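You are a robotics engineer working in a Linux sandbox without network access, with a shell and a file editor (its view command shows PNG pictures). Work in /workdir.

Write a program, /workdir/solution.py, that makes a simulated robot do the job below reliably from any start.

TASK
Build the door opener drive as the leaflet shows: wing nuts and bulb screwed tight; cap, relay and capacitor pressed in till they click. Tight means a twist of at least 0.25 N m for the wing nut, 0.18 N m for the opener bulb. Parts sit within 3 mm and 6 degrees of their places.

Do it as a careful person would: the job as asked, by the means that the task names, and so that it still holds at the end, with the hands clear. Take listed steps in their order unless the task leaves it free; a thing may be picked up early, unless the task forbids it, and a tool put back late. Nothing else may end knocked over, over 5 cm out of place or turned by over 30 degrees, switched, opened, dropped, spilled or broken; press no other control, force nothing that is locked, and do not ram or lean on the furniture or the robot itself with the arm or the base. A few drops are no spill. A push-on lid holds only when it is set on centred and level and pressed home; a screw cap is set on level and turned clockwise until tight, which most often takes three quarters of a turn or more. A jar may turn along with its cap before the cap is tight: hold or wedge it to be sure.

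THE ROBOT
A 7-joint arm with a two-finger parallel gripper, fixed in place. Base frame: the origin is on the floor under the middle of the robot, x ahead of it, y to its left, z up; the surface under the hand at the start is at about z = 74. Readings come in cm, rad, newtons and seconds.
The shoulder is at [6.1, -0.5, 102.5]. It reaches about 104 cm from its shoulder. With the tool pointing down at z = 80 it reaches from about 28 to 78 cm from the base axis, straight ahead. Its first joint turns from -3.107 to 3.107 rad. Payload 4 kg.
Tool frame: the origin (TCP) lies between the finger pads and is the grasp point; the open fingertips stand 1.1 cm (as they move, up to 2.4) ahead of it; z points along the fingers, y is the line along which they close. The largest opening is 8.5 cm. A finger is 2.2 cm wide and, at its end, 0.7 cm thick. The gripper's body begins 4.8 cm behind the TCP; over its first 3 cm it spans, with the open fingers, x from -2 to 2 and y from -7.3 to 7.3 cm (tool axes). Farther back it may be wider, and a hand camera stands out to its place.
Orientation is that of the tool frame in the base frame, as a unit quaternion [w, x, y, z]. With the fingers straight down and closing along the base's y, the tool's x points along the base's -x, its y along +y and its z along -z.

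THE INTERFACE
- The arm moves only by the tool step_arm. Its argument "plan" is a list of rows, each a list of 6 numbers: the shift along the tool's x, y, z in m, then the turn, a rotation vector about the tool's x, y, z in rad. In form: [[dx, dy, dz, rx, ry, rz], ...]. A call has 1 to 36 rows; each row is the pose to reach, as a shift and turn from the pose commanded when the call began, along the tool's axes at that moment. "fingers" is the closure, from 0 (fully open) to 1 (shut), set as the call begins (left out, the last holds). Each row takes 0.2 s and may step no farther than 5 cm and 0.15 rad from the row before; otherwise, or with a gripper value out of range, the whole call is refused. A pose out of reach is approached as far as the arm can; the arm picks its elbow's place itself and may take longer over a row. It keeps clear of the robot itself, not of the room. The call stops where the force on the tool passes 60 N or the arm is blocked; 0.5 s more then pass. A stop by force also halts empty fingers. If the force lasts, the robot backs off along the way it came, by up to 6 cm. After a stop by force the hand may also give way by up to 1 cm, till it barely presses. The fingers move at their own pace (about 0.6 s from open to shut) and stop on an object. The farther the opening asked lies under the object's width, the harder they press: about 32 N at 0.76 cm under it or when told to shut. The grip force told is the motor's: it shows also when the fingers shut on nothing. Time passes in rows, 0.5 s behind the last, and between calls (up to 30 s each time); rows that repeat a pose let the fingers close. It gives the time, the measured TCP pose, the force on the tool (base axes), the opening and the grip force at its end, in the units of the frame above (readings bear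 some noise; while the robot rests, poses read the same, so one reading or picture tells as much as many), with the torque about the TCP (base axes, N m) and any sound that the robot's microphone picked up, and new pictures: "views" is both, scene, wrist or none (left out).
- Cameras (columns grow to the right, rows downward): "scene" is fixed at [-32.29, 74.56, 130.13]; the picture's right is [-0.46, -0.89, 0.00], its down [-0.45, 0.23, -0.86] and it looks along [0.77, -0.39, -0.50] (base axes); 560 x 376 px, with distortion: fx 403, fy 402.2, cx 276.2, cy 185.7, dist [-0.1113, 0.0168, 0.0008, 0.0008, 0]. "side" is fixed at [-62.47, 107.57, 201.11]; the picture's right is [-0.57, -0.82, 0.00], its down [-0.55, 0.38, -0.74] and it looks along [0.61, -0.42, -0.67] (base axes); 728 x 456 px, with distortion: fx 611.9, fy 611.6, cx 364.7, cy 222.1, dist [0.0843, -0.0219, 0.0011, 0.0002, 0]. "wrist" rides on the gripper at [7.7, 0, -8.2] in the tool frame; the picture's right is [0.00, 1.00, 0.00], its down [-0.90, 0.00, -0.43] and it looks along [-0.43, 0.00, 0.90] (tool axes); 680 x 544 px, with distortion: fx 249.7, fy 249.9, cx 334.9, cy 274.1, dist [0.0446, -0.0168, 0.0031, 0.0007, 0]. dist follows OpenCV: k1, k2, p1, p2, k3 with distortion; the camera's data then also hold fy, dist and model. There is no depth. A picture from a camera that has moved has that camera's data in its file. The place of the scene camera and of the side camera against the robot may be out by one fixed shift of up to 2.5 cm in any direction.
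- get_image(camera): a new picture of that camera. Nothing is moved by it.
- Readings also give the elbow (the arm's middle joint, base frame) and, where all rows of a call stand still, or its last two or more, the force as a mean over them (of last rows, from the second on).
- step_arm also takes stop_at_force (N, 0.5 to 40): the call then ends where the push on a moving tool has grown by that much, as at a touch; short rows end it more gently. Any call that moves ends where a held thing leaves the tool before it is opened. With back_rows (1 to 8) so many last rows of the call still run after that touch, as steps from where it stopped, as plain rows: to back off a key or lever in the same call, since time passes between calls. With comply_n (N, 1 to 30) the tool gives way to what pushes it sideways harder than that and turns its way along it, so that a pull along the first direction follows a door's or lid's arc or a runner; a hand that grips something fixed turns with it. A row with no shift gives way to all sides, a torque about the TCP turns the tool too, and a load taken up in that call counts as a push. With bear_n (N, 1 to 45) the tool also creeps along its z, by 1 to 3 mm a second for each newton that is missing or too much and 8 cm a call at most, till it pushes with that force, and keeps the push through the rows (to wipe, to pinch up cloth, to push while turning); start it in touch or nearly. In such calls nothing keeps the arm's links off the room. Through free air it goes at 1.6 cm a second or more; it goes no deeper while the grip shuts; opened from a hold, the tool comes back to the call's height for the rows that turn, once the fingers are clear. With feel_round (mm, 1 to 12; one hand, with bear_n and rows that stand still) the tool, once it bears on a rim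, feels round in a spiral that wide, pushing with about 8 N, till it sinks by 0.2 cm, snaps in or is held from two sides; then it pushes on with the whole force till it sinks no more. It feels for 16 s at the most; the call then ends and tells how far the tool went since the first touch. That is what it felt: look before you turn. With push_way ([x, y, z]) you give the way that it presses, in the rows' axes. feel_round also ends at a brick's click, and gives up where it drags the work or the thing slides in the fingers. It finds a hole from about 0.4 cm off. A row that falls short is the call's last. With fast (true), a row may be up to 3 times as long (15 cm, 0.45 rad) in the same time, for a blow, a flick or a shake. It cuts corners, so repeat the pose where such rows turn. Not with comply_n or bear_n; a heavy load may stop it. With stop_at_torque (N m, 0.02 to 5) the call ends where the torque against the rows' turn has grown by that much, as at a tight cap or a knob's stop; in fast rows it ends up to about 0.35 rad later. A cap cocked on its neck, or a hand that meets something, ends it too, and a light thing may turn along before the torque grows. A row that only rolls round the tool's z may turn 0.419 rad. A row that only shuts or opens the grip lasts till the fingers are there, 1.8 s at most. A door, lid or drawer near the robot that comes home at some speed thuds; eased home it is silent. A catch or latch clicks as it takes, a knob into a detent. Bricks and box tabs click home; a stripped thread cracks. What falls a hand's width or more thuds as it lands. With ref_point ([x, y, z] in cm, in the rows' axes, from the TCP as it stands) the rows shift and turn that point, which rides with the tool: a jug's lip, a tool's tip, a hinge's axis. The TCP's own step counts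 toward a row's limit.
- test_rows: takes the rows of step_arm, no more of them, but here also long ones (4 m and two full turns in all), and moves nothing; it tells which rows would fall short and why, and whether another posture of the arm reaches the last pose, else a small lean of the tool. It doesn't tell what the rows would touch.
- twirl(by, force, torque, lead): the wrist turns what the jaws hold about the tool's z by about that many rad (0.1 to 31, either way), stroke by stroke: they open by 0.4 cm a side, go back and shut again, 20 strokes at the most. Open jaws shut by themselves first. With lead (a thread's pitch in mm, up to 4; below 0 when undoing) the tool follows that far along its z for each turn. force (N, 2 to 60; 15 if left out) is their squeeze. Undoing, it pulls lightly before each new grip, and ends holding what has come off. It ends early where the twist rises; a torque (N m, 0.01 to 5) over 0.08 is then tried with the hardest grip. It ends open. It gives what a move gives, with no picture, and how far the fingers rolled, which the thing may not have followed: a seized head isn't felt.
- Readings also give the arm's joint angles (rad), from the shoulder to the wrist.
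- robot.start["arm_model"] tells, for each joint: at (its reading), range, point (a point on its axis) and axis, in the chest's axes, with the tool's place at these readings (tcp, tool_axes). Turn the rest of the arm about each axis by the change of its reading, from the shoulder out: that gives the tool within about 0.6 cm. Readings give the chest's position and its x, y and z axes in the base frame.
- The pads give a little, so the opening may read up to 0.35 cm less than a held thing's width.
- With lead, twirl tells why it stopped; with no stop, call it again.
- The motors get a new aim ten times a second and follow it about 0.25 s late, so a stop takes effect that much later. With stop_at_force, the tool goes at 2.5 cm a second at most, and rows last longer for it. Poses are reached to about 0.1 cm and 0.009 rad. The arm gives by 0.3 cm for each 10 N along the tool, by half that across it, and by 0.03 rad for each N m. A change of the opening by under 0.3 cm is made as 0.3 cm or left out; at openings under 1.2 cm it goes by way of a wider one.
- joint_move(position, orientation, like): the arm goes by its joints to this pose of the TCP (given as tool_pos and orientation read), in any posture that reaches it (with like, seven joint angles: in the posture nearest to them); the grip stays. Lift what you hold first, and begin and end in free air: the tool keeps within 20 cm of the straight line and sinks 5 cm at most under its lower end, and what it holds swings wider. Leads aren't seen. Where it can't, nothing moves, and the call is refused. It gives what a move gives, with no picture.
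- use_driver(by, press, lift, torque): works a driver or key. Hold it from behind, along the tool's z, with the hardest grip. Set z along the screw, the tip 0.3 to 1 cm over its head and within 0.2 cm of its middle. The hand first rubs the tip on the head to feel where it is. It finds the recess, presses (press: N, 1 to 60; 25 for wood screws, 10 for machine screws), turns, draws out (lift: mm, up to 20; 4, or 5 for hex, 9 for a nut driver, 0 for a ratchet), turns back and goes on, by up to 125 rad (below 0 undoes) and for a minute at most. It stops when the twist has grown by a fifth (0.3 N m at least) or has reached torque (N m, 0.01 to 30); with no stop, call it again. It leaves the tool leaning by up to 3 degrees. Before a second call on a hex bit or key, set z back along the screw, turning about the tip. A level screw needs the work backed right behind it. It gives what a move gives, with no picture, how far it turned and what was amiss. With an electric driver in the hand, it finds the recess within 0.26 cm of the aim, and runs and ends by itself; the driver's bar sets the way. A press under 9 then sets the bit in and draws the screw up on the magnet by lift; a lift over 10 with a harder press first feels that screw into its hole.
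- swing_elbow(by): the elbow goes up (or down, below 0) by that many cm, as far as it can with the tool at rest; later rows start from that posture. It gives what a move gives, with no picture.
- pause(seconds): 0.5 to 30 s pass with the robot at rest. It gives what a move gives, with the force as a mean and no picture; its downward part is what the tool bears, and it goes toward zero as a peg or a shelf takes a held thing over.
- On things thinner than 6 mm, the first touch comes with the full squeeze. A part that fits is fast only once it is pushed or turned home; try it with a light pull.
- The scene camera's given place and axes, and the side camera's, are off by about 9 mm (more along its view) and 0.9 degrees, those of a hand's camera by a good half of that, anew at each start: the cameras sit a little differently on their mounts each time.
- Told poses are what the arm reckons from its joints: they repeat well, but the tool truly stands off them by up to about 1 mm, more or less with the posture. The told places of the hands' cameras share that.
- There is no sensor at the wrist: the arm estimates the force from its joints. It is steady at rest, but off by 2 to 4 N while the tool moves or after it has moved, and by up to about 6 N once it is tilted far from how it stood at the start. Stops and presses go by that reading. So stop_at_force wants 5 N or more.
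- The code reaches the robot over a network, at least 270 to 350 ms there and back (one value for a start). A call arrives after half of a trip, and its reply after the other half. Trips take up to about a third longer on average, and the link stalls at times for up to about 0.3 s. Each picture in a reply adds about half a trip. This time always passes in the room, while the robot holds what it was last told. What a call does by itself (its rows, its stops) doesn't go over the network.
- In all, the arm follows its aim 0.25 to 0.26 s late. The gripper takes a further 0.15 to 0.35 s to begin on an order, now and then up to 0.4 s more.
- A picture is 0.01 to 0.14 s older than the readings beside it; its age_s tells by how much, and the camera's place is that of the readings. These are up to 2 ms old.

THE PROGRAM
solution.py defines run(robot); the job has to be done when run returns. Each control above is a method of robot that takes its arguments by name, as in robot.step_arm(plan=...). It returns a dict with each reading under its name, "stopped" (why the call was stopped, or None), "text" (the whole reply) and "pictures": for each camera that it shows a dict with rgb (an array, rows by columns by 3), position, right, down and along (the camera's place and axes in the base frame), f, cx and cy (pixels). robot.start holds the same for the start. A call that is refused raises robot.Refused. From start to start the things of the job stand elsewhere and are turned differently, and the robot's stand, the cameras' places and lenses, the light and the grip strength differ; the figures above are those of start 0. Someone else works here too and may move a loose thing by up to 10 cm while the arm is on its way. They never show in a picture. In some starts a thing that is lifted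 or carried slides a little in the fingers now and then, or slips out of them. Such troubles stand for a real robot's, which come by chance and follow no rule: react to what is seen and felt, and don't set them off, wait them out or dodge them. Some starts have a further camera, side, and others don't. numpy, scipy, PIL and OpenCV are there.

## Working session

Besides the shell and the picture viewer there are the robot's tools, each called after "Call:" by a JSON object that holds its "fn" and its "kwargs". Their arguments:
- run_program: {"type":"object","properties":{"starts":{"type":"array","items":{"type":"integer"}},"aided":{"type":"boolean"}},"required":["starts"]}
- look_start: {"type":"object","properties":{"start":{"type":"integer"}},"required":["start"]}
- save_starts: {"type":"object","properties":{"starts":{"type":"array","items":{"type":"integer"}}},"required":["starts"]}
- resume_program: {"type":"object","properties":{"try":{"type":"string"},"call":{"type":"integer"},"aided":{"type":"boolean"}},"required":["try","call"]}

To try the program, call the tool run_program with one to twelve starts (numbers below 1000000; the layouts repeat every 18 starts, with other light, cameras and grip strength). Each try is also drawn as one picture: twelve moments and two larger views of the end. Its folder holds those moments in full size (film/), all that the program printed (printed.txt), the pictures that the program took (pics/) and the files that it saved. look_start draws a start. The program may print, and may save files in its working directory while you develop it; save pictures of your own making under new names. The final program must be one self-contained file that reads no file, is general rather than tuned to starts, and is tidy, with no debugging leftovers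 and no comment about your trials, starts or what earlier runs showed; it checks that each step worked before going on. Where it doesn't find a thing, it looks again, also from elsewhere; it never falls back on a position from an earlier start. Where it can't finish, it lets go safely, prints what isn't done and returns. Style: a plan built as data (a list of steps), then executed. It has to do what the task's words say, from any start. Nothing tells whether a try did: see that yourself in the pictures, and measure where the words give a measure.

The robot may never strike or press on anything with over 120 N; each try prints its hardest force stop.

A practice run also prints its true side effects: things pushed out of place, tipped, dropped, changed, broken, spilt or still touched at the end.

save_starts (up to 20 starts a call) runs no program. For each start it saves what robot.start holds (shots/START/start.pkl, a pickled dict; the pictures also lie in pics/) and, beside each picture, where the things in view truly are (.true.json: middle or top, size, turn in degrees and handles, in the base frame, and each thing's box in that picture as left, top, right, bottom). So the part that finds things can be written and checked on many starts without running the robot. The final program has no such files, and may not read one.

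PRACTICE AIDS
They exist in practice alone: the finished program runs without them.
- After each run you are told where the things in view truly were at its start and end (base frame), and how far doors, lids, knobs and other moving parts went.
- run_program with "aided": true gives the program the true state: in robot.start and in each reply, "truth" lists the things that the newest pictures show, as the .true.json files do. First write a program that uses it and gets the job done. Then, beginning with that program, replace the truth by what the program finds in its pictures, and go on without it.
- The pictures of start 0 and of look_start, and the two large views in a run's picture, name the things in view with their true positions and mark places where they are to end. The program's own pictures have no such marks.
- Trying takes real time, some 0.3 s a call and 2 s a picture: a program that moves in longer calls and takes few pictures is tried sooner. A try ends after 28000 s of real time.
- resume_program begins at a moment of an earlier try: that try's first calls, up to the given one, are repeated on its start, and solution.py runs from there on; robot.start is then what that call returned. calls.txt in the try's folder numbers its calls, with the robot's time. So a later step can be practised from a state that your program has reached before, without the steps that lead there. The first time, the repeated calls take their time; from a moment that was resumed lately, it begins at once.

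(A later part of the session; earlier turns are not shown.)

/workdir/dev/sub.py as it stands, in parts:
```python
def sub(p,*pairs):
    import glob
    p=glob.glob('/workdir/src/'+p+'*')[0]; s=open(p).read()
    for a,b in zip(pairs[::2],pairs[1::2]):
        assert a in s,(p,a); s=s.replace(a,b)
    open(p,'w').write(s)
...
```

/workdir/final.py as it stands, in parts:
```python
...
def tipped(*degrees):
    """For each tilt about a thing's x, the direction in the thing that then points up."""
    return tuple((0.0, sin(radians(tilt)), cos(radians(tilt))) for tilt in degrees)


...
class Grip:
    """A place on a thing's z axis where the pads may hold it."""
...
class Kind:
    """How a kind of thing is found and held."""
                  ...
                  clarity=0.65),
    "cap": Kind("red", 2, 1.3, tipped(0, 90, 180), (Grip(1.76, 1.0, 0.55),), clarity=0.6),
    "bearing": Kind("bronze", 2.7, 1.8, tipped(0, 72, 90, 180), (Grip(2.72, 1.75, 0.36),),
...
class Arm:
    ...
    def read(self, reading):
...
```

```bash
cd /workdir; cat src/c_shape.py | sed -n 90,238p; cat src/f_arm.py; cat dev/sub.py; cat dev/live.py
```

```text
class Shape:
    """A thing's surface, sampled into points on its faces and on its edges."""

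    def __init__(self, *lofts, spacing=0.35):
        faces, edges, triangles, paints = [], [], [], []
        for loft in lofts:
            rings, names = loft.rings, np.array(loft.materials)
            after = np.roll(rings, -1, axis=1)
            quads = np.stack([rings[:-1], after[:-1], after[1:], rings[1:]], axis=2)
            normals = unit(np.cross(quads[:, :, 2] - quads[:, :, 0], quads[:, :, 3] - quads[:, :, 1]))
            triangles += [quads[:, :, picks].reshape(-1, 3, 3) for picks in ([0, 1, 2], [0, 2, 3])]
            paints += [np.repeat(names, quads.shape[1])] * 2
            for band, side in np.ndindex(quads.shape[:2]):
                points, area = self.spread(quads[band, side], spacing)
                faces += [(point, normals[band, side], share, names[band]) for point, share in zip(points, area)]
            if loft.crisp:
                edges += self.edges_of(rings, normals, names, spacing)
        self.points, self.normals, self.areas, materials = map(np.array, zip(*faces))
        self.colours = np.array([COLOURS[name] for name in materials], np.float32)
        self.edges = [np.array(column) for column in zip(*edges)]
        if edges:
            self.edges[3] = np.vectorize(TONES.get, otypes=[float])(self.edges[3], np.nan)
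        triangles = np.vstack(triangles)
        proper = norm(np.cross(*(triangles[:, 1:] - triangles[:, :1]).swapaxes(0, 1)), axis=1) > 1e-9
        self.triangles, self.paints = triangles[proper], np.concatenate(paints)[proper]
        self.vertices = np.unique(self.triangles.reshape(-1, 3).round(3), axis=0)
        self.box = np.array([[self.vertices.min(axis=0), self.vertices.max(axis=0)]])
        self.middle, self.tall = self.box[0].mean(axis=0), self.box[0, 1, 2] > 5
        self.radius = norm(self.vertices - self.middle, axis=1).max()
        cloud = np.vstack([self.vertices, *self.edges[:1], self.points])
        self.cloud = cloud[np.unique((cloud / spacing).round(), axis=0, return_index=True)[1]]

    @staticmethod
    def spread(quad, spacing):
        """Points spread evenly over a face, and the area that each stands for."""
        a, b, c, d = quad
        counts = [int(max(norm(p), norm(q)) / spacing / 1.3) + 1 for p, q in ((b - a, c - d), (d - a, c - b))]
        u, v = (grid.reshape(-1, 1) for grid in np.meshgrid(*((np.arange(n) + 0.5) / n for n in counts)))
        area = norm(np.cross((b - a) * (1 - v) + (c - d) * v, (d - a) * (1 - u) + (c - b) * u), axis=1)
        return (a + (b - a) * u) * (1 - v) + (d + (c - d) * u) * v, area / len(u)

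    @staticmethod
    def edges_of(rings, normals, names, spacing):
        """Points on edges: place, run, the normals and materials to the left and right, and if it is a crease."""
        found = []
        for band, side in np.ndindex(normals.shape[:2]):
            neighbours = [(rings[band + 1, side], (band, side - 1), (band, side))]
            if band:
                neighbours.append((rings[band, (side + 1) % rings.shape[1]], (band, side), (band - 1, side)))
            for end, left, right in neighbours:
                run, flatness = end - rings[band, side], normals[left] @ normals[right]
                border = names[left[0]] != names[right[0]]
                if norm(run) > 0.03 and (border or flatness < 0.9999):
                    count = int(norm(run) / spacing) + 1
                    found += [(end - run * (k + 0.5) / count, run / count, (normals[left], normals[right]),
                               (names[left[0]], names[right[0]]), border or flatness < 0.7) for k in range(count)]
        return found

    def hides(self, eye, points):
        """Which points lie behind this shape as seen from the eye (all in the shape's frame)."""
        rays, centre = points - eye, self.middle - eye
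        hidden = norm(np.cross(unit(rays), centre), axis=1) < self.radius
        if hidden.any():
            a, b, c = (self.triangles - eye).swapaxes(0, 1)
            sides = np.stack([np.cross(b, c), np.cross(c, a), np.cross(a, b)])
            volume = (sides[0] * a).sum(axis=1)
            facing = volume < -1e-9
            near = rays[hidden].astype(np.float32)
            u, v, w = (sides[:, facing] / volume[facing, None]).astype(np.float32) @ near.T
            hidden[hidden] = ((u > 0) & (v > 0) & (w > 0) & (u + v + w > 1 + 0.08 / norm(near, axis=1))).any(axis=0)
        return hidden


BOSS, STUDS = (-1.5, -1.8), ((-7.3, -1.8), (4.3, -1.8))
LAMP_SOCKET, CAPACITOR_CLIP, RELAY_SOCKET, GUIDES = (11.8, 4.5), (11.4, -5.2), (-12.2, -5.8), (0.0, 7.0)
ALONG_X = about_y(pi / 2)
WING = prism("steel", [(0.7, 0.3), (0.95, 0.3), (1.88, 1.15), (1.88, 1.68), (1.65, 1.96), (1.26, 1.96), (0.7, 1.03)],
             -0.19, 0.19).at(about_x(pi / 2))
TIP = lathe("steel", [(0.42, 10.6), (0.42, 11.78), (0.32, 11.9), (0, 11.9)], 12)
BORE = [(0, -0.01), (hexagon(1.16), -0.01), (0.75, -0.01)]
TEETH = [(radius * cos(tooth + side), radius * sin(tooth + side)) for tooth in circle(9)
         for radius, side in ((1.42, -0.24), (2.05, -0.03), (2.05, 0.03), (1.42, 0.24))]

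SHAPES = {
    "chassis": Shape(
        wall("grey", lambda inset: rounded(33.0 - 2 * inset, 19.0 - 2 * inset, 0.83 - inset),
             [(0, 0), (0, 1.54), (0.28, 1.54), (0.28, 0.4)]),
        lathe("grey", [(1.67, 0.4), (1.67, 1.95), (1.03, 1.95), (1.03, 0.4)]).at(shift(*BOSS)),
        lathe("white white hole", [(1.9, 0.4), (1.9, 3.3), (1.33, 3.3), (1.33, 0.4)]).at(shift(*LAMP_SOCKET)),
        lathe("black", [(2.04, 0.4), (2.04, 2.4), (0, 2.4)]).at(shift(*CAPACITOR_CLIP)),
        block("black", (-1.72, 1.72), (-1.72, 1.72), (0.4, 1.6)).at(shift(*RELAY_SOCKET)),
        *(lathe("steel", [(0.64, 0.4), (0.64, 7.8), (0.37, 7.8), (0.37, 9.3), (0, 9.3)], 12).at(shift(*stud))
          for stud in STUDS),
        *(block("black", (x - 0.47, x + 0.47), (6.42, 7.58), (0.4, 4.1)) for x in (-4.5, 4.5)),
        *(patch("grey white", rounded(3.03, 0.96, 0, 1), x, y, 0.4)
          for x, y in ((11.8, 1.7), (11.4, -2.2), (-12.2, -3.1))),
        patch("black white", rounded(2.03, 4.63, 0, 1), -12.37, 2.25, 7.1),
        block("grey", (2.44, 2.98), (1.35, 3.3), (0.4, 4.85)),
        block("black", (-14.0, -10.8), (-0.9, 5.4), (0.4, 7.1), crisp=False),
        lathe("hole", [(0, -16.0), (2.45, -16.0), (2.45, -8.8), (0, -8.8)], 12,
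              False).at(shift(0, 2.25, 4.0) @ ALONG_X),
        lathe("hole", [(0.4, -8.8), (0.4, -4.3), (0.95, -4.3), (0.95, 1.3), (0.4, 1.3), (0.4, 2.4)], 8,
              False).at(shift(0, 2.25, 4.0) @ ALONG_X), spacing=0.6),
    "jig": Shape(block("wood", (-5.05, 9.45), (-2.2, 2.2), (0, 0.6)),
                 block("wood", (-9.45, -5.05), (-2.2, 2.2), (0, 2.5)),
                 patch("wood hole", disc(1.35), -7.25, 0, 2.5),
                 *(block("wood", (x - 0.5, x + 0.5), (-0.6, 0.6), (0.6, 3.6)) for x in (-1.05, 7.95)), spacing=0.55),
    "stand": Shape(block("wood", (-2.5, 2.5), (-2.5, 2.5), (0, 4.5)), patch("wood hole", disc(0.75), 0, 0, 4.5),
                   spacing=0.55),
    "rest": Shape(*(block("wood", (x - 0.5, x + 0.5), (-2.6, 2.6), (0, 0.9)) for x in (-3.4, 3.4)),
                  block("wood", (-2.9, 2.9), (-0.5, 0.5), (0, 0.4)), spacing=0.55),
    "floor": Shape(block("grey", (-16.2, 16.2), (-9.2, 9.2), (0, 0.4), crisp=False), spacing=0.7),
    "table": Shape(block("table", (-70, 70), (0, 75), (-0.05, 0)), spacing=3),
    "leaflet": Shape(block("paper", (-21.3, 21.3), (0, 31.6), (-0.1, 0)).at(about_x(radians(57))),
                     prism("paper", [(0, 0), (0, 19.5), (-26.2, 17.3)], -21.5, 21.5, False).at(ALONG_X), spacing=1.2),
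    "bearing": Shape(lathe("bronze bronze bronze bronze bronze hole", [
        (0.7, 0), (0.98, 0), (0.98, 1.22), (1.37, 1.22), (1.37, 2.05), (0.7, 2.05), (0.7, 0)])),
    "shaft": Shape(lathe("steel", [(0, 0), (0.5, 0), (0.61, 0.12), (0.61, 2.45), (0.5, 2.45)], 12),
                   lathe("steel", [(hexagon(1.1, 12), 2.45), (hexagon(1.1, 12), 10.6), (0, 10.6)], 12), TIP),
    "shoulder": Shape(lathe("steel", [(hexagon(1.1, 12), 10.55), (hexagon(1.1, 12), 10.6), (0, 10.6)], 12),
                      replace(TIP, crisp=False), spacing=0.1),
    "gear": Shape(lathe("white", [(0.6, 0), (3.1, 0), (3.1, 1.95), (1.2, 1.95)], crisp=False),
                  lathe("white white hole", [(1.28, 1.95), (1.28, 3.13), (hexagon(1.16), 3.13), (hexagon(1.16), 0)]),
                  lathe("hole white", BORE), spacing=0.4),
    "spacer": Shape(lathe("black black black hole", [(0.7, 0), (1.1, 0), (1.1, 1.14), (0.7, 1.14), (0.7, 0)])),
    "bridge": Shape(prism("steel", rounded(14.54, 3.56, 0.78), 0, 0.72),
                    *(patch("steel hole", disc(radius), x, 0, 0.72)
                      for radius, x in ((1.04, 0), (0.45, -5.8), (0.45, 5.8))),
                    spacing=0.5),
    "nut": Shape(lathe("steel steel steel hole", [(0.42, 0), (0.85, 0), (0.89, 0.87), (0.42, 0.87), (0.42, 0)], 16),
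                 WING, WING.at(about_z(pi)), spacing=0.28),
    "sprocket": Shape(prism("black", TEETH, 0, 0.45), lathe("hole black", BORE),
                      lathe("black black hole",
                            [(1.19, 0.45), (1.19, 1.57), (hexagon(1.18), 1.57), (hexagon(1.18), 0.45)])),
    "cap": Shape(lathe("hole red red red red",
                       [(0.45, 1.1), (0.45, 0), (0.88, 0), (0.88, 1.38), (0.72, 1.55), (0, 1.55)]), spacing=0.3),
    "board": Shape(block("green", (-4.49, 4.49), (-0.08, 0.08), (0, 5.78)),
                   block("white", (-2.99, 2.99), (-0.53, 0.53), (5.6, 6.97)),
                   block("black", (-3.6, -1.4), (-1.35, -0.08), (1.2, 3.3)),
                   block("black", (-0.4, 2.1), (-0.3, -0.08), (3.5, 4.6), crisp=False),
                   block("red", (1.4, 3.3), (-0.98, -0.08), (0.9, 2.2)), spacing=0.45),
    "bulb": Shape(lathe("grey " * 3 + "white " * 8, [
        (0, 0), (0.75, 0), (1.28, 0.2), (1.3, 2.4), (1.5, 3.33), (2.09, 4.93), (2.24, 5.63), (2.3, 6.33),
        (2.15, 7.03), (1.72, 7.73), (0.9, 8.27), (0, 8.4)]), spacing=0.45),
    "capacitor": Shape(lathe("steel steel yellow steel white black", [
        (0, 0), (1.69, 0), (1.69, 3.0), (1.69, 5.37), (1.69, 6.2), (1.48, 6.2), (0, 6.2)]), spacing=0.4),
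    "relay": Shape(block("blue", (-1.38, 1.38), (-1.38, 1.38), (0, 2.95))),
}


# ------------------------------------------------------------------------------------------ moving

class Arm:
    """Sends moves and keeps the latest reading. Moves are reckoned from the measured pose."""

    def __init__(self, robot):
        self.robot = robot
        self.clicked = False  # whether a click has been heard since this was last reset
        self.read(robot.start)

    def read(self, reading):
        w, x, y, z = reading["orientation"]
        self.reading = reading
        self.tool = pose(reading["tool_pos"], Rotation.from_quat([x, y, z, w]).as_rotvec())
        self.joints = np.array(reading["joint angles"])
        self.opening = min(reading["width"], FULL_OPENING)
        self.stopped = reading.get("stopped")
        self.clicked |= bool(re.search(r"heard:.*(snap|click)", reading.get("text", "")))
        if "left the tool" in (self.stopped or ""):
            raise Setback("the part has slipped out of the fingers")

    def rows(self, poses, **options):
        """Follows the poses; returns True if a stop ended the move."""
        for done in range(0, len(poses), 36):
            start = poses[done - 1] if done else self.tool
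            steps = [inv(start) @ place for place in poses[done:done + 36]]
            plan = [[*map(float, step[:3, 3] / 100), *map(float, turn_of(step))] for step in steps]
            try:
                self.read(self.robot.step_arm(plan=plan, **options))
            except self.robot.Refused as refusal:
                raise Setback(f"a move was refused: {refusal}") from refusal
            if self.stopped:
                return True
        return False

    def line(self, goal, step=3.0, turn=0.1, **options):
        """Goes straight to a pose, in rows of at most the given length and turn."""
        change = inv(self.tool) @ goal
        offset, spin = change[:3, 3], turn_of(change)
        count = int(max(norm(offset) / step, norm(spin) / turn)) + 1
        return self.rows([self.tool @ pose(offset * k / count, spin * k / count)
                          for k in range(1, count + 1)], **options)

    def jaws(self, opening):
        self.rows([self.tool], fingers=float(np.clip(1 - opening / FULL_OPENING, 0, 1)))

    def roll(self, angle, advance=0.0, **options):
        """Turns about the tool's z, clockwise as the hand sees it, while advancing along it."""
        count = int(abs(angle) / 0.3) + 1
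        return self.rows([self.tool @ pose(advance * k / count * UP, angle * k / count * UP)
                          for k in range(1, count + 1)], **options)

    def swing(self, joints, splits=4):
        """Goes along the straight line in joint space, in shorter hops where that bends much or is refused."""
        halfway = (self.joints + joints) / 2
        start, middle, goal = tool_poses([self.joints, halfway, joints])
        bend = (middle - (start + goal) / 2)[:3, 3]
        x, y, z, w = Rotation.from_matrix(goal[:3, :3]).as_quat().tolist()
        if not splits or (norm(bend) < 12 and bend[2] > -4):
            with suppress(self.robot.Refused):
                self.read(self.robot.joint_move(position=goal[:3, 3].tolist(), orientation=[w, x, y, z],
                                                like=joints.tolist()))
                if self.stopped:
                    raise Setback(f"the arm was stopped on its way: {self.stopped}")
                return
        if splits:
            self.swing(halfway, splits - 1)
            self.swing(joints, splits - 1)
        elif distance(start, goal) > 12 or norm(turn_of(inv(start) @ goal)) > 0.8 or self.line(goal):
            raise Setback("the arm cannot get there")
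def sub(p,*pairs):
    import glob
    p=glob.glob('/workdir/src/'+p+'*')[0]; s=open(p).read()
    for a,b in zip(pairs[::2],pairs[1::2]):
        assert a in s,(p,a); s=s.replace(a,b)
    open(p,'w').write(s)
def between_(p,a,b,new):
    import glob
    p=glob.glob('/workdir/src/'+p+'*')[0]; s=open(p).read(); i=s.index(a); j=s.index(b,i) if b else len(s)
    open(p,'w').write(s[:i]+new+s[j:])
import glob,os,pickle,time,sys,traceback
for f in sorted(glob.glob('/workdir/src/*.py')): exec(compile(open(f).read(),f,'exec'))
np.set_printoptions(precision=2,suppress=True,linewidth=200)
KIND={'flanged bearing':'bearing','drive shaft':'shaft','nylon gear':'gear','shaft spacer':'spacer','bearing bridge':'bridge','chain sprocket':'sprocket','control board':'board','wing nut':'nut','shaft cap':'cap','motor capacitor':'capacitor','motor relay':'relay','opener bulb':'bulb'}
LOG=open('log.txt','w'); TRACE=open('trace.txt','w',1); EVENTS=[]; STATE={}
def packed(r):
    return dict(r,pictures={k:dict(p,rgb=cv2.imencode('.jpg',p['rgb'],[1,97,cv2.IMWRITE_JPEG_SAMPLING_FACTOR,cv2.IMWRITE_JPEG_SAMPLING_FACTOR_444])[1].tobytes()) for k,p in r.get('pictures',{}).items()})
class Rec:
    def __init__(s,robot): s.r=robot; s.start=robot.start; s.Refused=robot.Refused; s.log=[packed(robot.start)]; s.n=0; s.last=robot.start
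    def __getattr__(s,name):
        f=getattr(s.r,name)
        def call(**kw):
            try: out=f(**kw)
            except s.Refused as e:
                note('REFUSED',name,str(e)[:160]); raise
            s.n+=1; s.last=out
            TRACE.write(f"{s.n} {name} {len(kw.get('plan',[]))} { {k:np.round(v,2).tolist() for k,v in kw.items() if k not in('plan','like','orientation','views')} } {np.round(100*np.array(kw['plan'][-1]),1).tolist() if 'plan' in kw else ''} -> {out['tool_pos']} F{out['contact_force']} w{out['width']} q{np.round(out['joint angles'],2).tolist()} {(out.get('stopped') or '')[:110]}\n")
            for l in out['text'].split('\n'):
                if l.startswith('heard'): note('  >>',l)
            if out.get('stopped') and 'as was asked' not in out['stopped'] and 'amount asked' not in out['stopped']: note('  >>',out['stopped'][:150])
            if out.get('pictures'): s.log.append(packed(out))
            return out
        return call
def fmt(x):
    if isinstance(x,(float,np.floating)): return f'{x:.2f}'
    if isinstance(x,Thing):
        t=f'<{x.middle} tilt{np.degrees(tilt_of(x.place)):.1f} yaw{np.degrees(yaw_of(x.place)):.0f}'
        c=[k for k in REC.log[-1].get('truth',[]) if KIND.get(k['name'],k['name'])==x.kind]
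        if c:
            k=min(c,key=lambda k:norm(x.middle-k['centre'])); t+=f" err{x.middle-k['centre']} t{k['tilt']} y{k['yaw']}"
        return t+'>'
    if isinstance(x,View): return f'pic{len(REC.log)-1}'
    if isinstance(x,Step): return x.name
    if isinstance(x,Transfer):
        ln=lambda t:t and round(np.degrees(np.arccos(np.clip(-t.tool[2,2],-1,1))))
        return f'w{x.grip.width} {ln(x.pick)}>{ln(x.put)} c{x.cost:.1f} open{x.pick.opening:.1f}/{x.put.opening if x.put else 0:.1f} seat={x.to_seat}'
    if isinstance(x,np.ndarray) and x.shape==(4,4): return f'{x[:3,3]} {np.degrees(turn_of(x)).round(1)}'
    if isinstance(x,str): return x[:150] if not ('as was asked' in x or 'amount asked' in x) else 'STOP'
    if isinstance(x,list) and x and isinstance(x[0],(float,np.floating)): return str(np.array(x))
    return str(x)
def note(*a):
    LOG.write(f'{REC.n:4d} {REC.last["clock"]:6.0f} '+' '.join(map(fmt,a))+'\n'); LOG.flush()
    b=STATE.get('b')
    if b and a[0] in('sight','inspect','load','fitted','step','setback','find','chassis'):
        B=b.bench; tup=lambda t:t and (t.kind,t.place)
        EVENTS.append(dict(tag=a[0],n=REC.n,pic=len(REC.log)-1,things=[tup(x) for x in a if isinstance(x,Thing)],text=' '.join(map(fmt,a)),
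            mount=B.mount,table=tup(B.table),chassis=tup(B.chassis),loose=[tup(t) for t in B.loose],fitted={PLAN.index(k):tup(v) for k,v in B.fitted.items()},load=tup(B.load),grip=b.grip and b.grip.width))
_init=Builder.__init__
def init(s,robot): _init(s,robot); STATE['b']=s
Builder.__init__=init
_print=print
def print(*a): note('PRINT',*a); (_print(*a) if not str(a[0]).endswith(': done') else 0)
_run=run
def restore(b,path,n):
    e=[e for e in pickle.load(open(path+'/events.pkl','rb')) if e['n']<=n][-1]; B=b.bench; th=lambda t:t and Thing(*t)
    B.mount=e['mount']; B.table=th(e['table']); B.chassis=th(e['chassis']); B.loose=[th(t) for t in e['loose']]; B.fitted={PLAN[k]:th(v) for k,v in e['fitted'].items()}
    return len(e['fitted'])
def run(robot):
    global REC,PLAN
    REC=Rec(robot); t0=time.time()
    try:
        if RESUME:
            def survey(s): pass
            b=Builder(REC) if robot.start.get('pictures',{}).get('wrist') else None
            if not b:
                REC.start=REC.step_arm(plan=[[0]*6],views='wrist'); b=Builder(REC)
            k=restore(b,*RESUME)
            for st in PLAN[k:STOP]: note('step',st.name); b.carry_out(st)
            b.withdraw()
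        else:
            if not REC.start.get('pictures',{}).get('wrist'): REC.start=REC.step_arm(plan=[[0]*6],views='wrist')
            _run(REC)
    except Exception: note(traceback.format_exc()[-140:]); _print(traceback.format_exc()[-900:])
    finally:
        pickle.dump(REC.log,open('log.pkl','wb')); pickle.dump(EVENTS,open('events.pkl','wb'))
        _print('calls',REC.n,'pics',len(REC.log),'clock',REC.last['clock'],'real',round(time.time()-t0),'MB',__import__('resource').getrusage(0).ru_maxrss//1024)

def drop_test(robot):
    """dev only: drop parts on their way, then let the program recover and fit them"""
    b=Builder(robot); b.survey(); arm,B=b.arm,b.bench
    rng=np.random.default_rng(int(abs(B.chassis.place[0,3])*1000)+SEED); dropped=collections.Counter(); take=b.take; broken=False
    def dropping(part,step,fussy):
        carry=take(part,step,fussy)
        if dropped[step]>=TIMES or step.kind not in DROP or step.name in globals().get('BUT',()) or not carry.to_seat: return carry
        dropped[step]+=1; mode=rng.choice(MODES)
        if mode=='hover':
            b.aim(step); off=rng.choice([0.2,0.6,1.2,2.0])
            for k in range(30):
                goal=shift(*(off*heading(rng.uniform(0,7))+UP*rng.uniform(0,1.5)))@arm.tool
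                if B.obstacles().clear([goal],arm.opening+1.0,B.load,0): arm.line(goal); break
        else:
          for k in range(60):
            way=unit((B.seat(step)[:3,3]-arm.tool[:3,3])*(1,1,0))
            goal=shift(*(way*rng.uniform(0,8)+rng.normal(0,2,3)*(1,1,0)+UP*rng.uniform(-2,3)))@arm.tool@pose(turn=rng.normal(0,0.3,3)*(1,1,0))
            if norm(wrist_of(goal))<71 and moved(inv(B.table.place),goal[:3,3])[1]>10 and B.obstacles().clear(between(arm.tool,goal,6)[2:],arm.opening+1.5,B.load,0.3): arm.line(goal); break
          else: return carry
        note('DROP',str(mode),(inv(B.seat(step))@B.held()[0].place)[:3,3]); arm.jaws(arm.opening+1.0); arm.rows([arm.tool]*5); raise Setback('test drop')
    b.take=dropping
    for step in PLAN:
        if PLAN.index(step)<10 and (broken or not any(s.kind in DROP for s in PLAN[PLAN.index(step):10])): continue
        if PLAN.index(step)>=10 and step.kind not in DROP: continue
        note('step',step.name)
        try: b.carry_out(step); note('RECOVERED',*[f"true{np.round(moved(inv(B.seat(step)),k['centre'])-SHAPES[step.kind].middle,1)}t{k['tilt']}" for k in REC.log[-1].get('truth',[]) if KIND.get(k['name'])==step.kind and norm((B.seat(step)[:3,3]-k['centre'])[:2])<3])
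        except Setback as e:
            note('FAILED',step.kind,str(e)); broken=True; b.withdraw()
    b.withdraw()
import collections
if globals().get('DROP'):
    _run=drop_test; ATTEMPTS=TIMES+4
if globals().get('TEST'): exec(open('/workdir/dev/'+TEST).read())
```

```bash
cd /workdir; (timeout 560 python dev/chain.py 1 4 table cap:180 cap:90 sprocket:180 sprocket:128 gear:180 gear:90 > /tmp/c1.txt 2>&1 &) ; timeout 560 python dev/chain.py 1 4 table bearing:180 bearing:90 bearing:72 spacer:90 relay:90 capacitor:180 capacitor:0 nut:180 > /tmp/c2.txt 2>&1; sleep 5; cat /tmp/c1.txt /tmp/c2.txt
```

```text
cap:180 39s r61 R1.8:0c0.2>0/180 w1.76:68>23/90 w1.76:37>53/0 w1.76:0>0/0 | r57 R1.7:0c0.3>0/180 R1.7:0c0.2>0/180 R1.7:0c0.2>0/180 R1.7:0c0.2>0/180 R1.7:0c0.2>0/180 LOOP | r62 R1.7:0c0.2>0/180 w1.76:68>23/90 w1.76:37>53/0 w1.76:0>0/0 | r57 R1.7:0c1.8>0/180 R1.7:0c0.2>0/180 R1.7:0c0.2>0/180 R1.7:0c0.2>0/180 R1.7:0c0.2>0/180 LOOP
cap:90 1s r66 w1.76:38>52/0 w1.76:0>0/0 | r85 w1.76:52>38/0 w1.76:0>0/0 | r69 w1.76:52>38/0 w1.76:0>0/0 | r34 w1.76:38>52/0 w1.76:0>0/0
bearing:180 47s r53 w1.96:60>30/90 w2.72:38>52/0 w2.72:0>0/0 | r49 w1.96:68>23/90 w2.72:30>60/0 w2.72:0>0/0 | r77 w1.96:68>23/90 w2.72:30>60/0 w2.72:0>0/0 | r67 w1.96:68>23/90 w2.72:30>60/0 w2.72:0>0/0
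bearing:90 5s r60 w2.72:15>58/17 w2.72:0>0/0 | r59 w2.72:38>52/0 w2.72:0>0/0 | r79 w2.72:21>58/17 w2.72:0>0/0 | r49 w2.72:38>52/0 w2.72:0>0/0
bearing:72 1s r47 w2.72:27>45/0 w2.72:0>0/0 | r57 w2.72:57>15/0 | r68 w2.72:12>60/0 w2.72:0>0/0 | r50 w2.72:57>15/0
spacer:90 7s r36 w2.2:15>58/17 w2.2:0>0/0 | r67 w2.2:23>33/34 w2.2:0>0/0 | r75 w2.2:52>38/0 w2.2:0>0/0 | r37 w2.2:23>50/17 w2.2:0>0/0
relay:90 3s r70 w2.78:8>7/90 w2.78:82>8/0 | r72 w2.78:45>45/0 w2.78:0>0/0 | r66 w2.78:45>45/0 w2.78:0>0/0 | r61 w2.78:30>60/0 w2.78:0>0/0
capacitor:180 7s r47 w3.4:30>60/90 w3.4:60>30/0 | r39 w3.4:30>60/90 w3.4:60>30/0 | r40 w3.4:30>60/90 w3.4:60>30/0 | r53 w3.4:30>60/90 w3.4:45>45/0
capacitor:0 0s r42 w3.4:0>0/0 | r88 w3.4:38>38/0 | r75 w3.4:15>15/0 | r50 w3.4:0>0/0
nut:180 25s r54 R1.8:0c0.2>0/180 w3.76:52>7/121 w3.76:31>46/44 w0.39:0>0/0 | r90 w3.76:52>7/121 w3.76:31>46/44 w0.39:0>0/0 | r64 w3.76:8>51/121 w3.76:31>46/44 w0.39:0>0/0 | r59 w3.76:52>7/121 w3.76:31>46/44 w0.39:0>0/0
```

```bash
cd /workdir; cat /tmp/c1.txt; cat > /tmp/e.py <<'E'
exec(open('/workdir/dev/sub.py').read())
sub('cc_','''"cap": Kind("red", 2, 1.3, tipped(0, 90, 180), (Grip(1.76, 1.0, 0.55),), clarity=0.6),''','''"cap": Kind("red", 2, 1.3, tipped(0, 90, 180), (Grip(1.76, 1.0, 0.55),), (Grip(1.76, 0.55, 0.5),), clarity=0.6),''')
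E
python /tmp/e.py; (timeout 500 python dev/chain.py 1 3 table sprocket:180 sprocket:128 gear:180 gear:90 > /tmp/c1.txt 2>&1 &) ; timeout 500 python dev/chain.py 1 6 table cap:180 cap:90; cat /tmp/c1.txt
```

```text
cap:180 39s r61 R1.8:0c0.2>0/180 w1.76:68>23/90 w1.76:37>53/0 w1.76:0>0/0 | r57 R1.7:0c0.3>0/180 R1.7:0c0.2>0/180 R1.7:0c0.2>0/180 R1.7:0c0.2>0/180 R1.7:0c0.2>0/180 LOOP | r62 R1.7:0c0.2>0/180 w1.76:68>23/90 w1.76:37>53/0 w1.76:0>0/0 | r57 R1.7:0c1.8>0/180 R1.7:0c0.2>0/180 R1.7:0c0.2>0/180 R1.7:0c0.2>0/180 R1.7:0c0.2>0/180 LOOP
cap:90 1s r66 w1.76:38>52/0 w1.76:0>0/0 | r85 w1.76:52>38/0 w1.76:0>0/0 | r69 w1.76:52>38/0 w1.76:0>0/0 | r34 w1.76:38>52/0 w1.76:0>0/0
cap:180 22s r61 w1.76:60>30/90 w1.76:37>53/0 w1.76:0>0/0 | r57 w1.76:60>30/90 w1.76:38>52/0 w1.76:0>0/0 | r62 w1.76:60>30/90 w1.76:37>53/0 w1.76:0>0/0 | r57 R1.7:0c1.8>0/180 w1.76:68>23/90 w1.76:38>52/0 w1.76:0>0/0 | r66 w1.76:60>30/90 w1.76:38>52/0 w1.76:0>0/0 | r85 w1.76:68>23/90 w1.76:37>53/0 w1.76:0>0/0
cap:90 1s r69 w1.76:52>38/0 w1.76:0>0/0 | r34 w1.76:38>52/0 w1.76:0>0/0 | r53 w1.76:38>52/0 w1.76:0>0/0 | r37 w1.76:38>52/0 w1.76:0>0/0 | r76 w1.76:38>52/0 w1.76:0>0/0 | r78 w1.76:38>52/0 w1.76:0>0/0
sprocket:180 92s r69 w4.0:30>22/128 w4.0:38>56/34 w2.4:0>0/0 | r55 w4.0:30>22/128 w4.0:40>57/34 w2.4:0>0/0 | r49 w4.0:37>15/128 w4.0:40>57/34 w2.4:0>0/0 | r83 w4.0:30>24/128 w4.0:38>56/34 w2.4:0>0/0
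```

```bash
cd /workdir; for r in runs/04[3-9]_start*; do [ -f $r/log.txt ] && grep -H "caught on" $r/log.txt; done; sleep 240; tr -d '\0' < /tmp/c1.txt
```

```text
runs/049_start61/log.txt: 385   1045 PRINT upper bearing: the bearing is caught on something
runs/049_start61/log.txt: 833   2633 PRINT cap: the cap is caught on something
runs/049_start62/log.txt: 431   1202 PRINT upper bearing: the bearing is caught on something
runs/049_start62/log.txt: 587   1724 PRINT sprocket: the sprocket is caught on something
sprocket:180 89s r75 w4.0:30>22/128 w4.0:55>43/34 w2.4:0>0/0 | r66 w4.0:30>22/128 w4.0:38>56/34 w2.4:0>0/0 | r54 w4.0:23>29/128 w4.0:38>56/34 w2.4:0>0/0
sprocket:180 92s r69 w4.0:30>22/128 w4.0:38>56/34 w2.4:0>0/0 | r55 w4.0:30>22/128 w4.0:40>57/34 w2.4:0>0/0 | r49 w4.0:37>15/128 w4.0:40>57/34 w2.4:0>0/0 | r83 w4.0:30>24/128 w4.0:38>56/34 w2.4:0>0/0
```

```bash
cd /workdir; sed -n '376,386p;826,834p' runs/049_start61/trace.txt | cut -c1-230; echo; sed -n '424,432p;580,588p' runs/049_start62/trace.txt | cut -c1-230; ps aux | grep chain.py | head
```

```text
376 joint_move 0 {'position': [30.28, 43.2, 90.2]}  -> [30.27, 43.21, 90.24] F[1.9, 1.5, 1.1] w4.67 q[1.25, 0.39, -0.01, 2.12, -1.98, -0.35, -1.66] 
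377 step_arm 3 {} [3.3, -0.0, 5.1, 0.1, 0.2, 0.2] -> [30.23, 43.22, 84.15] F[0.5, 0.8, 1.5] w4.67 q[1.37, 0.54, 0.16, 2.17, -1.37, -0.24, -2.33] 
378 step_arm 1 {} [0.0, -0.0, 0.0, 0.0, 0.0, -0.0] -> [30.25, 43.21, 84.18] F[0.7, 0.4, 1.2] w4.67 q[1.37, 0.54, 0.16, 2.17, -1.37, -0.24, -2.33] 
379 step_arm 1 {'fingers': 0.44} [0.0, -0.0, -0.0, 0.0, 0.0, -0.0] -> [30.25, 43.21, 84.18] F[0.8, 0.3, 1.3] w4.67 q[1.37, 0.54, 0.16, 2.17, -1.37, -0.24, -2.33] 
380 step_arm 1 {} [0.1, -0.0, -0.1, 0.2, -0.1, 0.5] -> [30.19, 43.09, 84.18] F[0.3, 1.0, 1.0] w4.67 q[1.38, 0.54, 0.16, 2.18, -1.38, -0.24, -2.32] 
381 step_arm 13 {'stop_at_force': 10} [1.8, 0.0, 6.2, -0.3, 0.1, -0.2] -> [31.73, 44.26, 77.91] F[-1.0, 0.4, 2.0] w4.67 q[1.19, 0.72, -0.05, 2.14, -1.01, -0.4, -2.66] 
382 step_arm 1 {'fingers': 1.0} [0.0, 0.0, 0.0, 0.0, -0.0, 0.0] -> [31.9, 44.0, 77.96] F[0.8, -1.1, 2.0] w2.72 q[1.17, 0.72, -0.06, 2.15, -0.98, -0.41, -2.68] 
383 step_arm 5 {'stop_at_force': 12} [-3.3, 0.0, -5.0, -0.0, -0.0, -0.0] -> [31.52, 44.08, 81.6] F[-1.6, -2.0, -1.6] w2.72 q[1.27, 0.62, 0.06, 2.15, -1.18, -0.29, -2.5] stopped in row 4: the force on the tool changed by as much as
384 step_arm 1 {'fingers': 0.44} [0.0, 0.0, 0.0, -0.0, 0.0, 0.0] -> [31.55, 44.27, 81.58] F[-2.7, -0.8, -1.8] w4.67 q[1.27, 0.62, 0.06, 2.14, -1.18, -0.29, -2.5] 
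385 step_arm 6 {} [-1.7, -0.1, -6.3, 0.2, 0.1, -0.1] -> [30.15, 42.94, 87.76] F[0.9, 1.9, 0.2] w4.72 q[1.38, 0.44, 0.17, 2.15, -1.83, -0.25, -1.84] 
386 step_arm 1 {'fingers': 0.3} [0.0, 0.0, 0.0, -0.0, 0.0, 0.0] -> [30.14, 42.95, 87.78] F[1.0, 2.1, 0.2] w5.92 q[1.38, 0.44, 0.17, 2.15, -1.83, -0.25, -1.84] 
826 step_arm 2 {} [-2.3, 0.0, -5.5, 0.0, -0.0, 0.0] -> [43.5, 32.03, 89.67] F[1.2, -0.8, 0.7] w3.8 q[0.48, 0.65, 0.01, 1.51, -0.42, 1.14, -1.05] 
827 joint_move 0 {'position': [43.52, 32.08, 89.66]}  -> [43.48, 32.04, 89.63] F[1.7, -0.7, 0.6] w3.8 q[0.48, 0.66, 0.0, 1.5, -0.41, 1.15, -1.04] 
828 step_arm 2 {} [2.3, -0.1, 5.5, 0.4, 0.1, 0.1] -> [43.6, 32.15, 83.65] F[-0.8, -1.6, 0.3] w3.8 q[0.47, 0.74, -0.01, 1.56, -0.44, 1.0, -0.98] 
829 step_arm 13 {'stop_at_force': 10} [1.3, 0.1, 6.4, -0.4, -0.0, -0.5] -> [42.66, 32.95, 77.31] F[0.7, -0.5, 1.8] w3.8 q[0.48, 0.85, -0.03, 1.61, -0.47, 0.86, -0.93] 
830 step_arm 1 {'fingers': 1.0} [0.0, 0.0, 0.0, -0.0, 0.0, -0.0] -> [42.65, 32.96, 77.3] F[0.4, -0.3, 1.6] w1.76 q[0.48, 0.85, -0.03, 1.61, -0.47, 0.86, -0.93] 
831 step_arm 5 {'stop_at_force': 12} [-2.3, -0.0, -5.5, -0.0, 0.0, -0.0] -> [42.87, 32.55, 82.73] F[0.5, -0.5, 0.8] w1.76 q[0.49, 0.75, -0.0, 1.58, -0.44, 0.97, -1.0] stopped in row 5: the force on the tool changed by as much as w
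832 step_arm 1 {'fingers': 0.56} [0.0, 0.0, 0.0, 0.0, -0.0, 0.0] -> [42.89, 32.53, 82.75] F[0.4, -0.4, 0.8] w3.8 q[0.49, 0.75, -0.0, 1.58, -0.44, 0.97, -1.0] 
833 step_arm 6 {} [-1.3, 0.0, -6.4, 0.0, -0.0, 0.0] -> [43.73, 31.68, 89.16] F[0.8, 0.6, 0.7] w3.8 q[0.48, 0.66, 0.01, 1.52, -0.41, 1.13, -1.04] 
834 step_arm 1 {'fingers': 0.41} [0.0, 0.0, 0.0, 0.0, 0.0, 0.0] -> [43.71, 31.75, 89.12] F[0.7, 0.5, 0.6] w5.0 q[0.48, 0.66, 0.01, 1.51, -0.41, 1.13, -1.04] 

424 step_arm 1 {} [0.0, 0.0, 0.0, -0.0, 0.0, 0.0] -> [32.01, 39.29, 89.36] F[-2.0, 0.6, 1.4] w4.68 q[1.55, 1.14, 0.1, 1.24, 0.83, 1.76, -2.56] 
425 step_arm 1 {'fingers': 0.44} [0.0, 0.0, -0.0, -0.0, 0.0, 0.0] -> [32.01, 39.29, 89.35] F[-2.0, 0.5, 1.5] w4.68 q[1.55, 1.14, 0.1, 1.24, 0.83, 1.76, -2.56] 
426 step_arm 1 {} [0.0, -0.1, 0.1, 0.2, -0.3, -0.4] -> [32.11, 39.32, 89.36] F[-2.4, 0.1, 1.3] w4.68 q[1.55, 1.14, 0.1, 1.24, 0.83, 1.76, -2.56] 
427 step_arm 14 {'stop_at_force': 10} [-4.0, 0.2, 5.2, 0.5, -0.3, -0.5] -> [35.04, 36.49, 84.16] F[-2.5, 1.2, 0.2] w4.68 q[1.51, 1.2, 0.12, 1.34, 0.84, 1.62, -2.64] 
428 step_arm 1 {'fingers': 1.0} [-0.0, -0.0, -0.0, 0.0, -0.0, -0.0] -> [35.03, 36.58, 84.22] F[-0.9, 2.6, 1.2] w2.75 q[1.5, 1.2, 0.12, 1.33, 0.84, 1.63, -2.64] 
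429 step_arm 5 {'stop_at_force': 12} [5.8, -0.2, -1.6, -0.0, -0.0, -0.0] -> [35.04, 36.6, 84.26] F[-1.9, 3.1, 2.7] w2.73 q[1.5, 1.2, 0.12, 1.33, 0.84, 1.63, -2.62] stopped in row 2: the force on the tool changed by as much as was 
430 step_arm 1 {'fingers': 0.44} [0.0, 0.0, -0.0, 0.0, 0.0, -0.0] -> [35.03, 36.59, 84.25] F[-2.7, 1.0, 0.6] w4.72 q[1.51, 1.2, 0.12, 1.33, 0.84, 1.63, -2.63] 
431 step_arm 6 {} [4.0, -0.2, -5.1, -0.1, -0.4, -0.5] -> [32.12, 39.18, 89.44] F[-0.7, 1.4, -0.8] w4.72 q[1.56, 1.13, 0.12, 1.26, 0.82, 1.74, -2.55] 
432 step_arm 1 {'fingers': 0.3} [0.0, 0.0, -0.0, -0.0, 0.0, 0.0] -> [32.14, 39.17, 89.43] F[-0.7, 1.4, -0.8] w5.92 q[1.56, 1.13, 0.12, 1.26, 0.82, 1.74, -2.55] 
580 step_arm 1 {} [0.0, 0.0, -0.0, -0.0, -0.0, 0.0] -> [42.07, 24.58, 83.79] F[-2.1, 0.9, 0.6] w6.01 q[0.31, 0.6, -0.02, 1.88, -0.55, 0.78, 2.09] 
581 step_arm 1 {'fingers': 0.29} [0.0, -0.0, 0.0, 0.0, -0.0, 0.0] -> [42.06, 24.58, 83.78] F[-2.2, 0.8, 0.5] w6.01 q[0.31, 0.6, -0.02, 1.88, -0.55, 0.78, 2.09] 
582 step_arm 1 {} [0.1, 0.0, 0.1, 0.1, -0.0, -0.2] -> [42.13, 24.68, 83.72] F[-2.2, 1.2, 1.0] w6.01 q[0.31, 0.61, -0.02, 1.87, -0.55, 0.78, 2.09] 
583 step_arm 13 {'stop_at_force': 10} [-1.2, -0.1, 6.4, 0.1, -0.0, -0.2] -> [41.53, 25.79, 77.33] F[-2.2, 1.3, 0.9] w6.01 q[0.29, 0.74, -0.09, 1.91, -0.61, 0.61, 2.16] 
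584 step_arm 1 {'fingers': 1.0} [0.0, 0.0, 0.0, 0.0, -0.0, 0.0] -> [41.5, 25.78, 77.35] F[-2.3, 1.7, 1.1] w3.97 q[0.29, 0.74, -0.09, 1.91, -0.61, 0.61, 2.16] 
585 step_arm 6 {'stop_at_force': 12} [2.3, 0.0, -5.5, 0.0, -0.0, 0.0] -> [41.78, 25.56, 82.63] F[-1.5, 1.8, -0.5] w3.97 q[0.34, 0.62, -0.02, 1.88, -0.56, 0.74, 2.07] stopped in row 6: the force on the tool changed by as much as wa
586 step_arm 1 {'fingers': 0.29} [-0.0, 0.0, 0.0, -0.0, -0.0, 0.0] -> [41.78, 25.56, 82.64] F[-2.1, 2.1, 0.5] w5.96 q[0.34, 0.62, -0.02, 1.88, -0.56, 0.74, 2.07] 
587 step_arm 6 {} [1.2, -0.0, -6.4, -0.0, -0.0, 0.0] -> [42.25, 24.35, 88.94] F[-1.4, 2.2, -0.7] w5.96 q[0.33, 0.51, 0.01, 1.82, -0.49, 0.91, 1.99] 
588 step_arm 1 {'fingers': 0.16} [-0.0, -0.0, 0.0, -0.0, -0.0, 0.0] -> [42.27, 24.37, 88.97] F[-1.3, 1.9, -0.6] w7.16 q[0.33, 0.51, 0.01, 1.82, -0.49, 0.92, 1.99] 
agent    12837  0.0  0.0   7696  3276 ?        S    15:30   0:00 timeout 500 python dev/chain.py 1 3 table sprocket:180 sprocket:128 gear:180 gear:90
agent    12899  0.0  0.0   4324  2592 ?        S    15:36   0:00 grep chain.py
```

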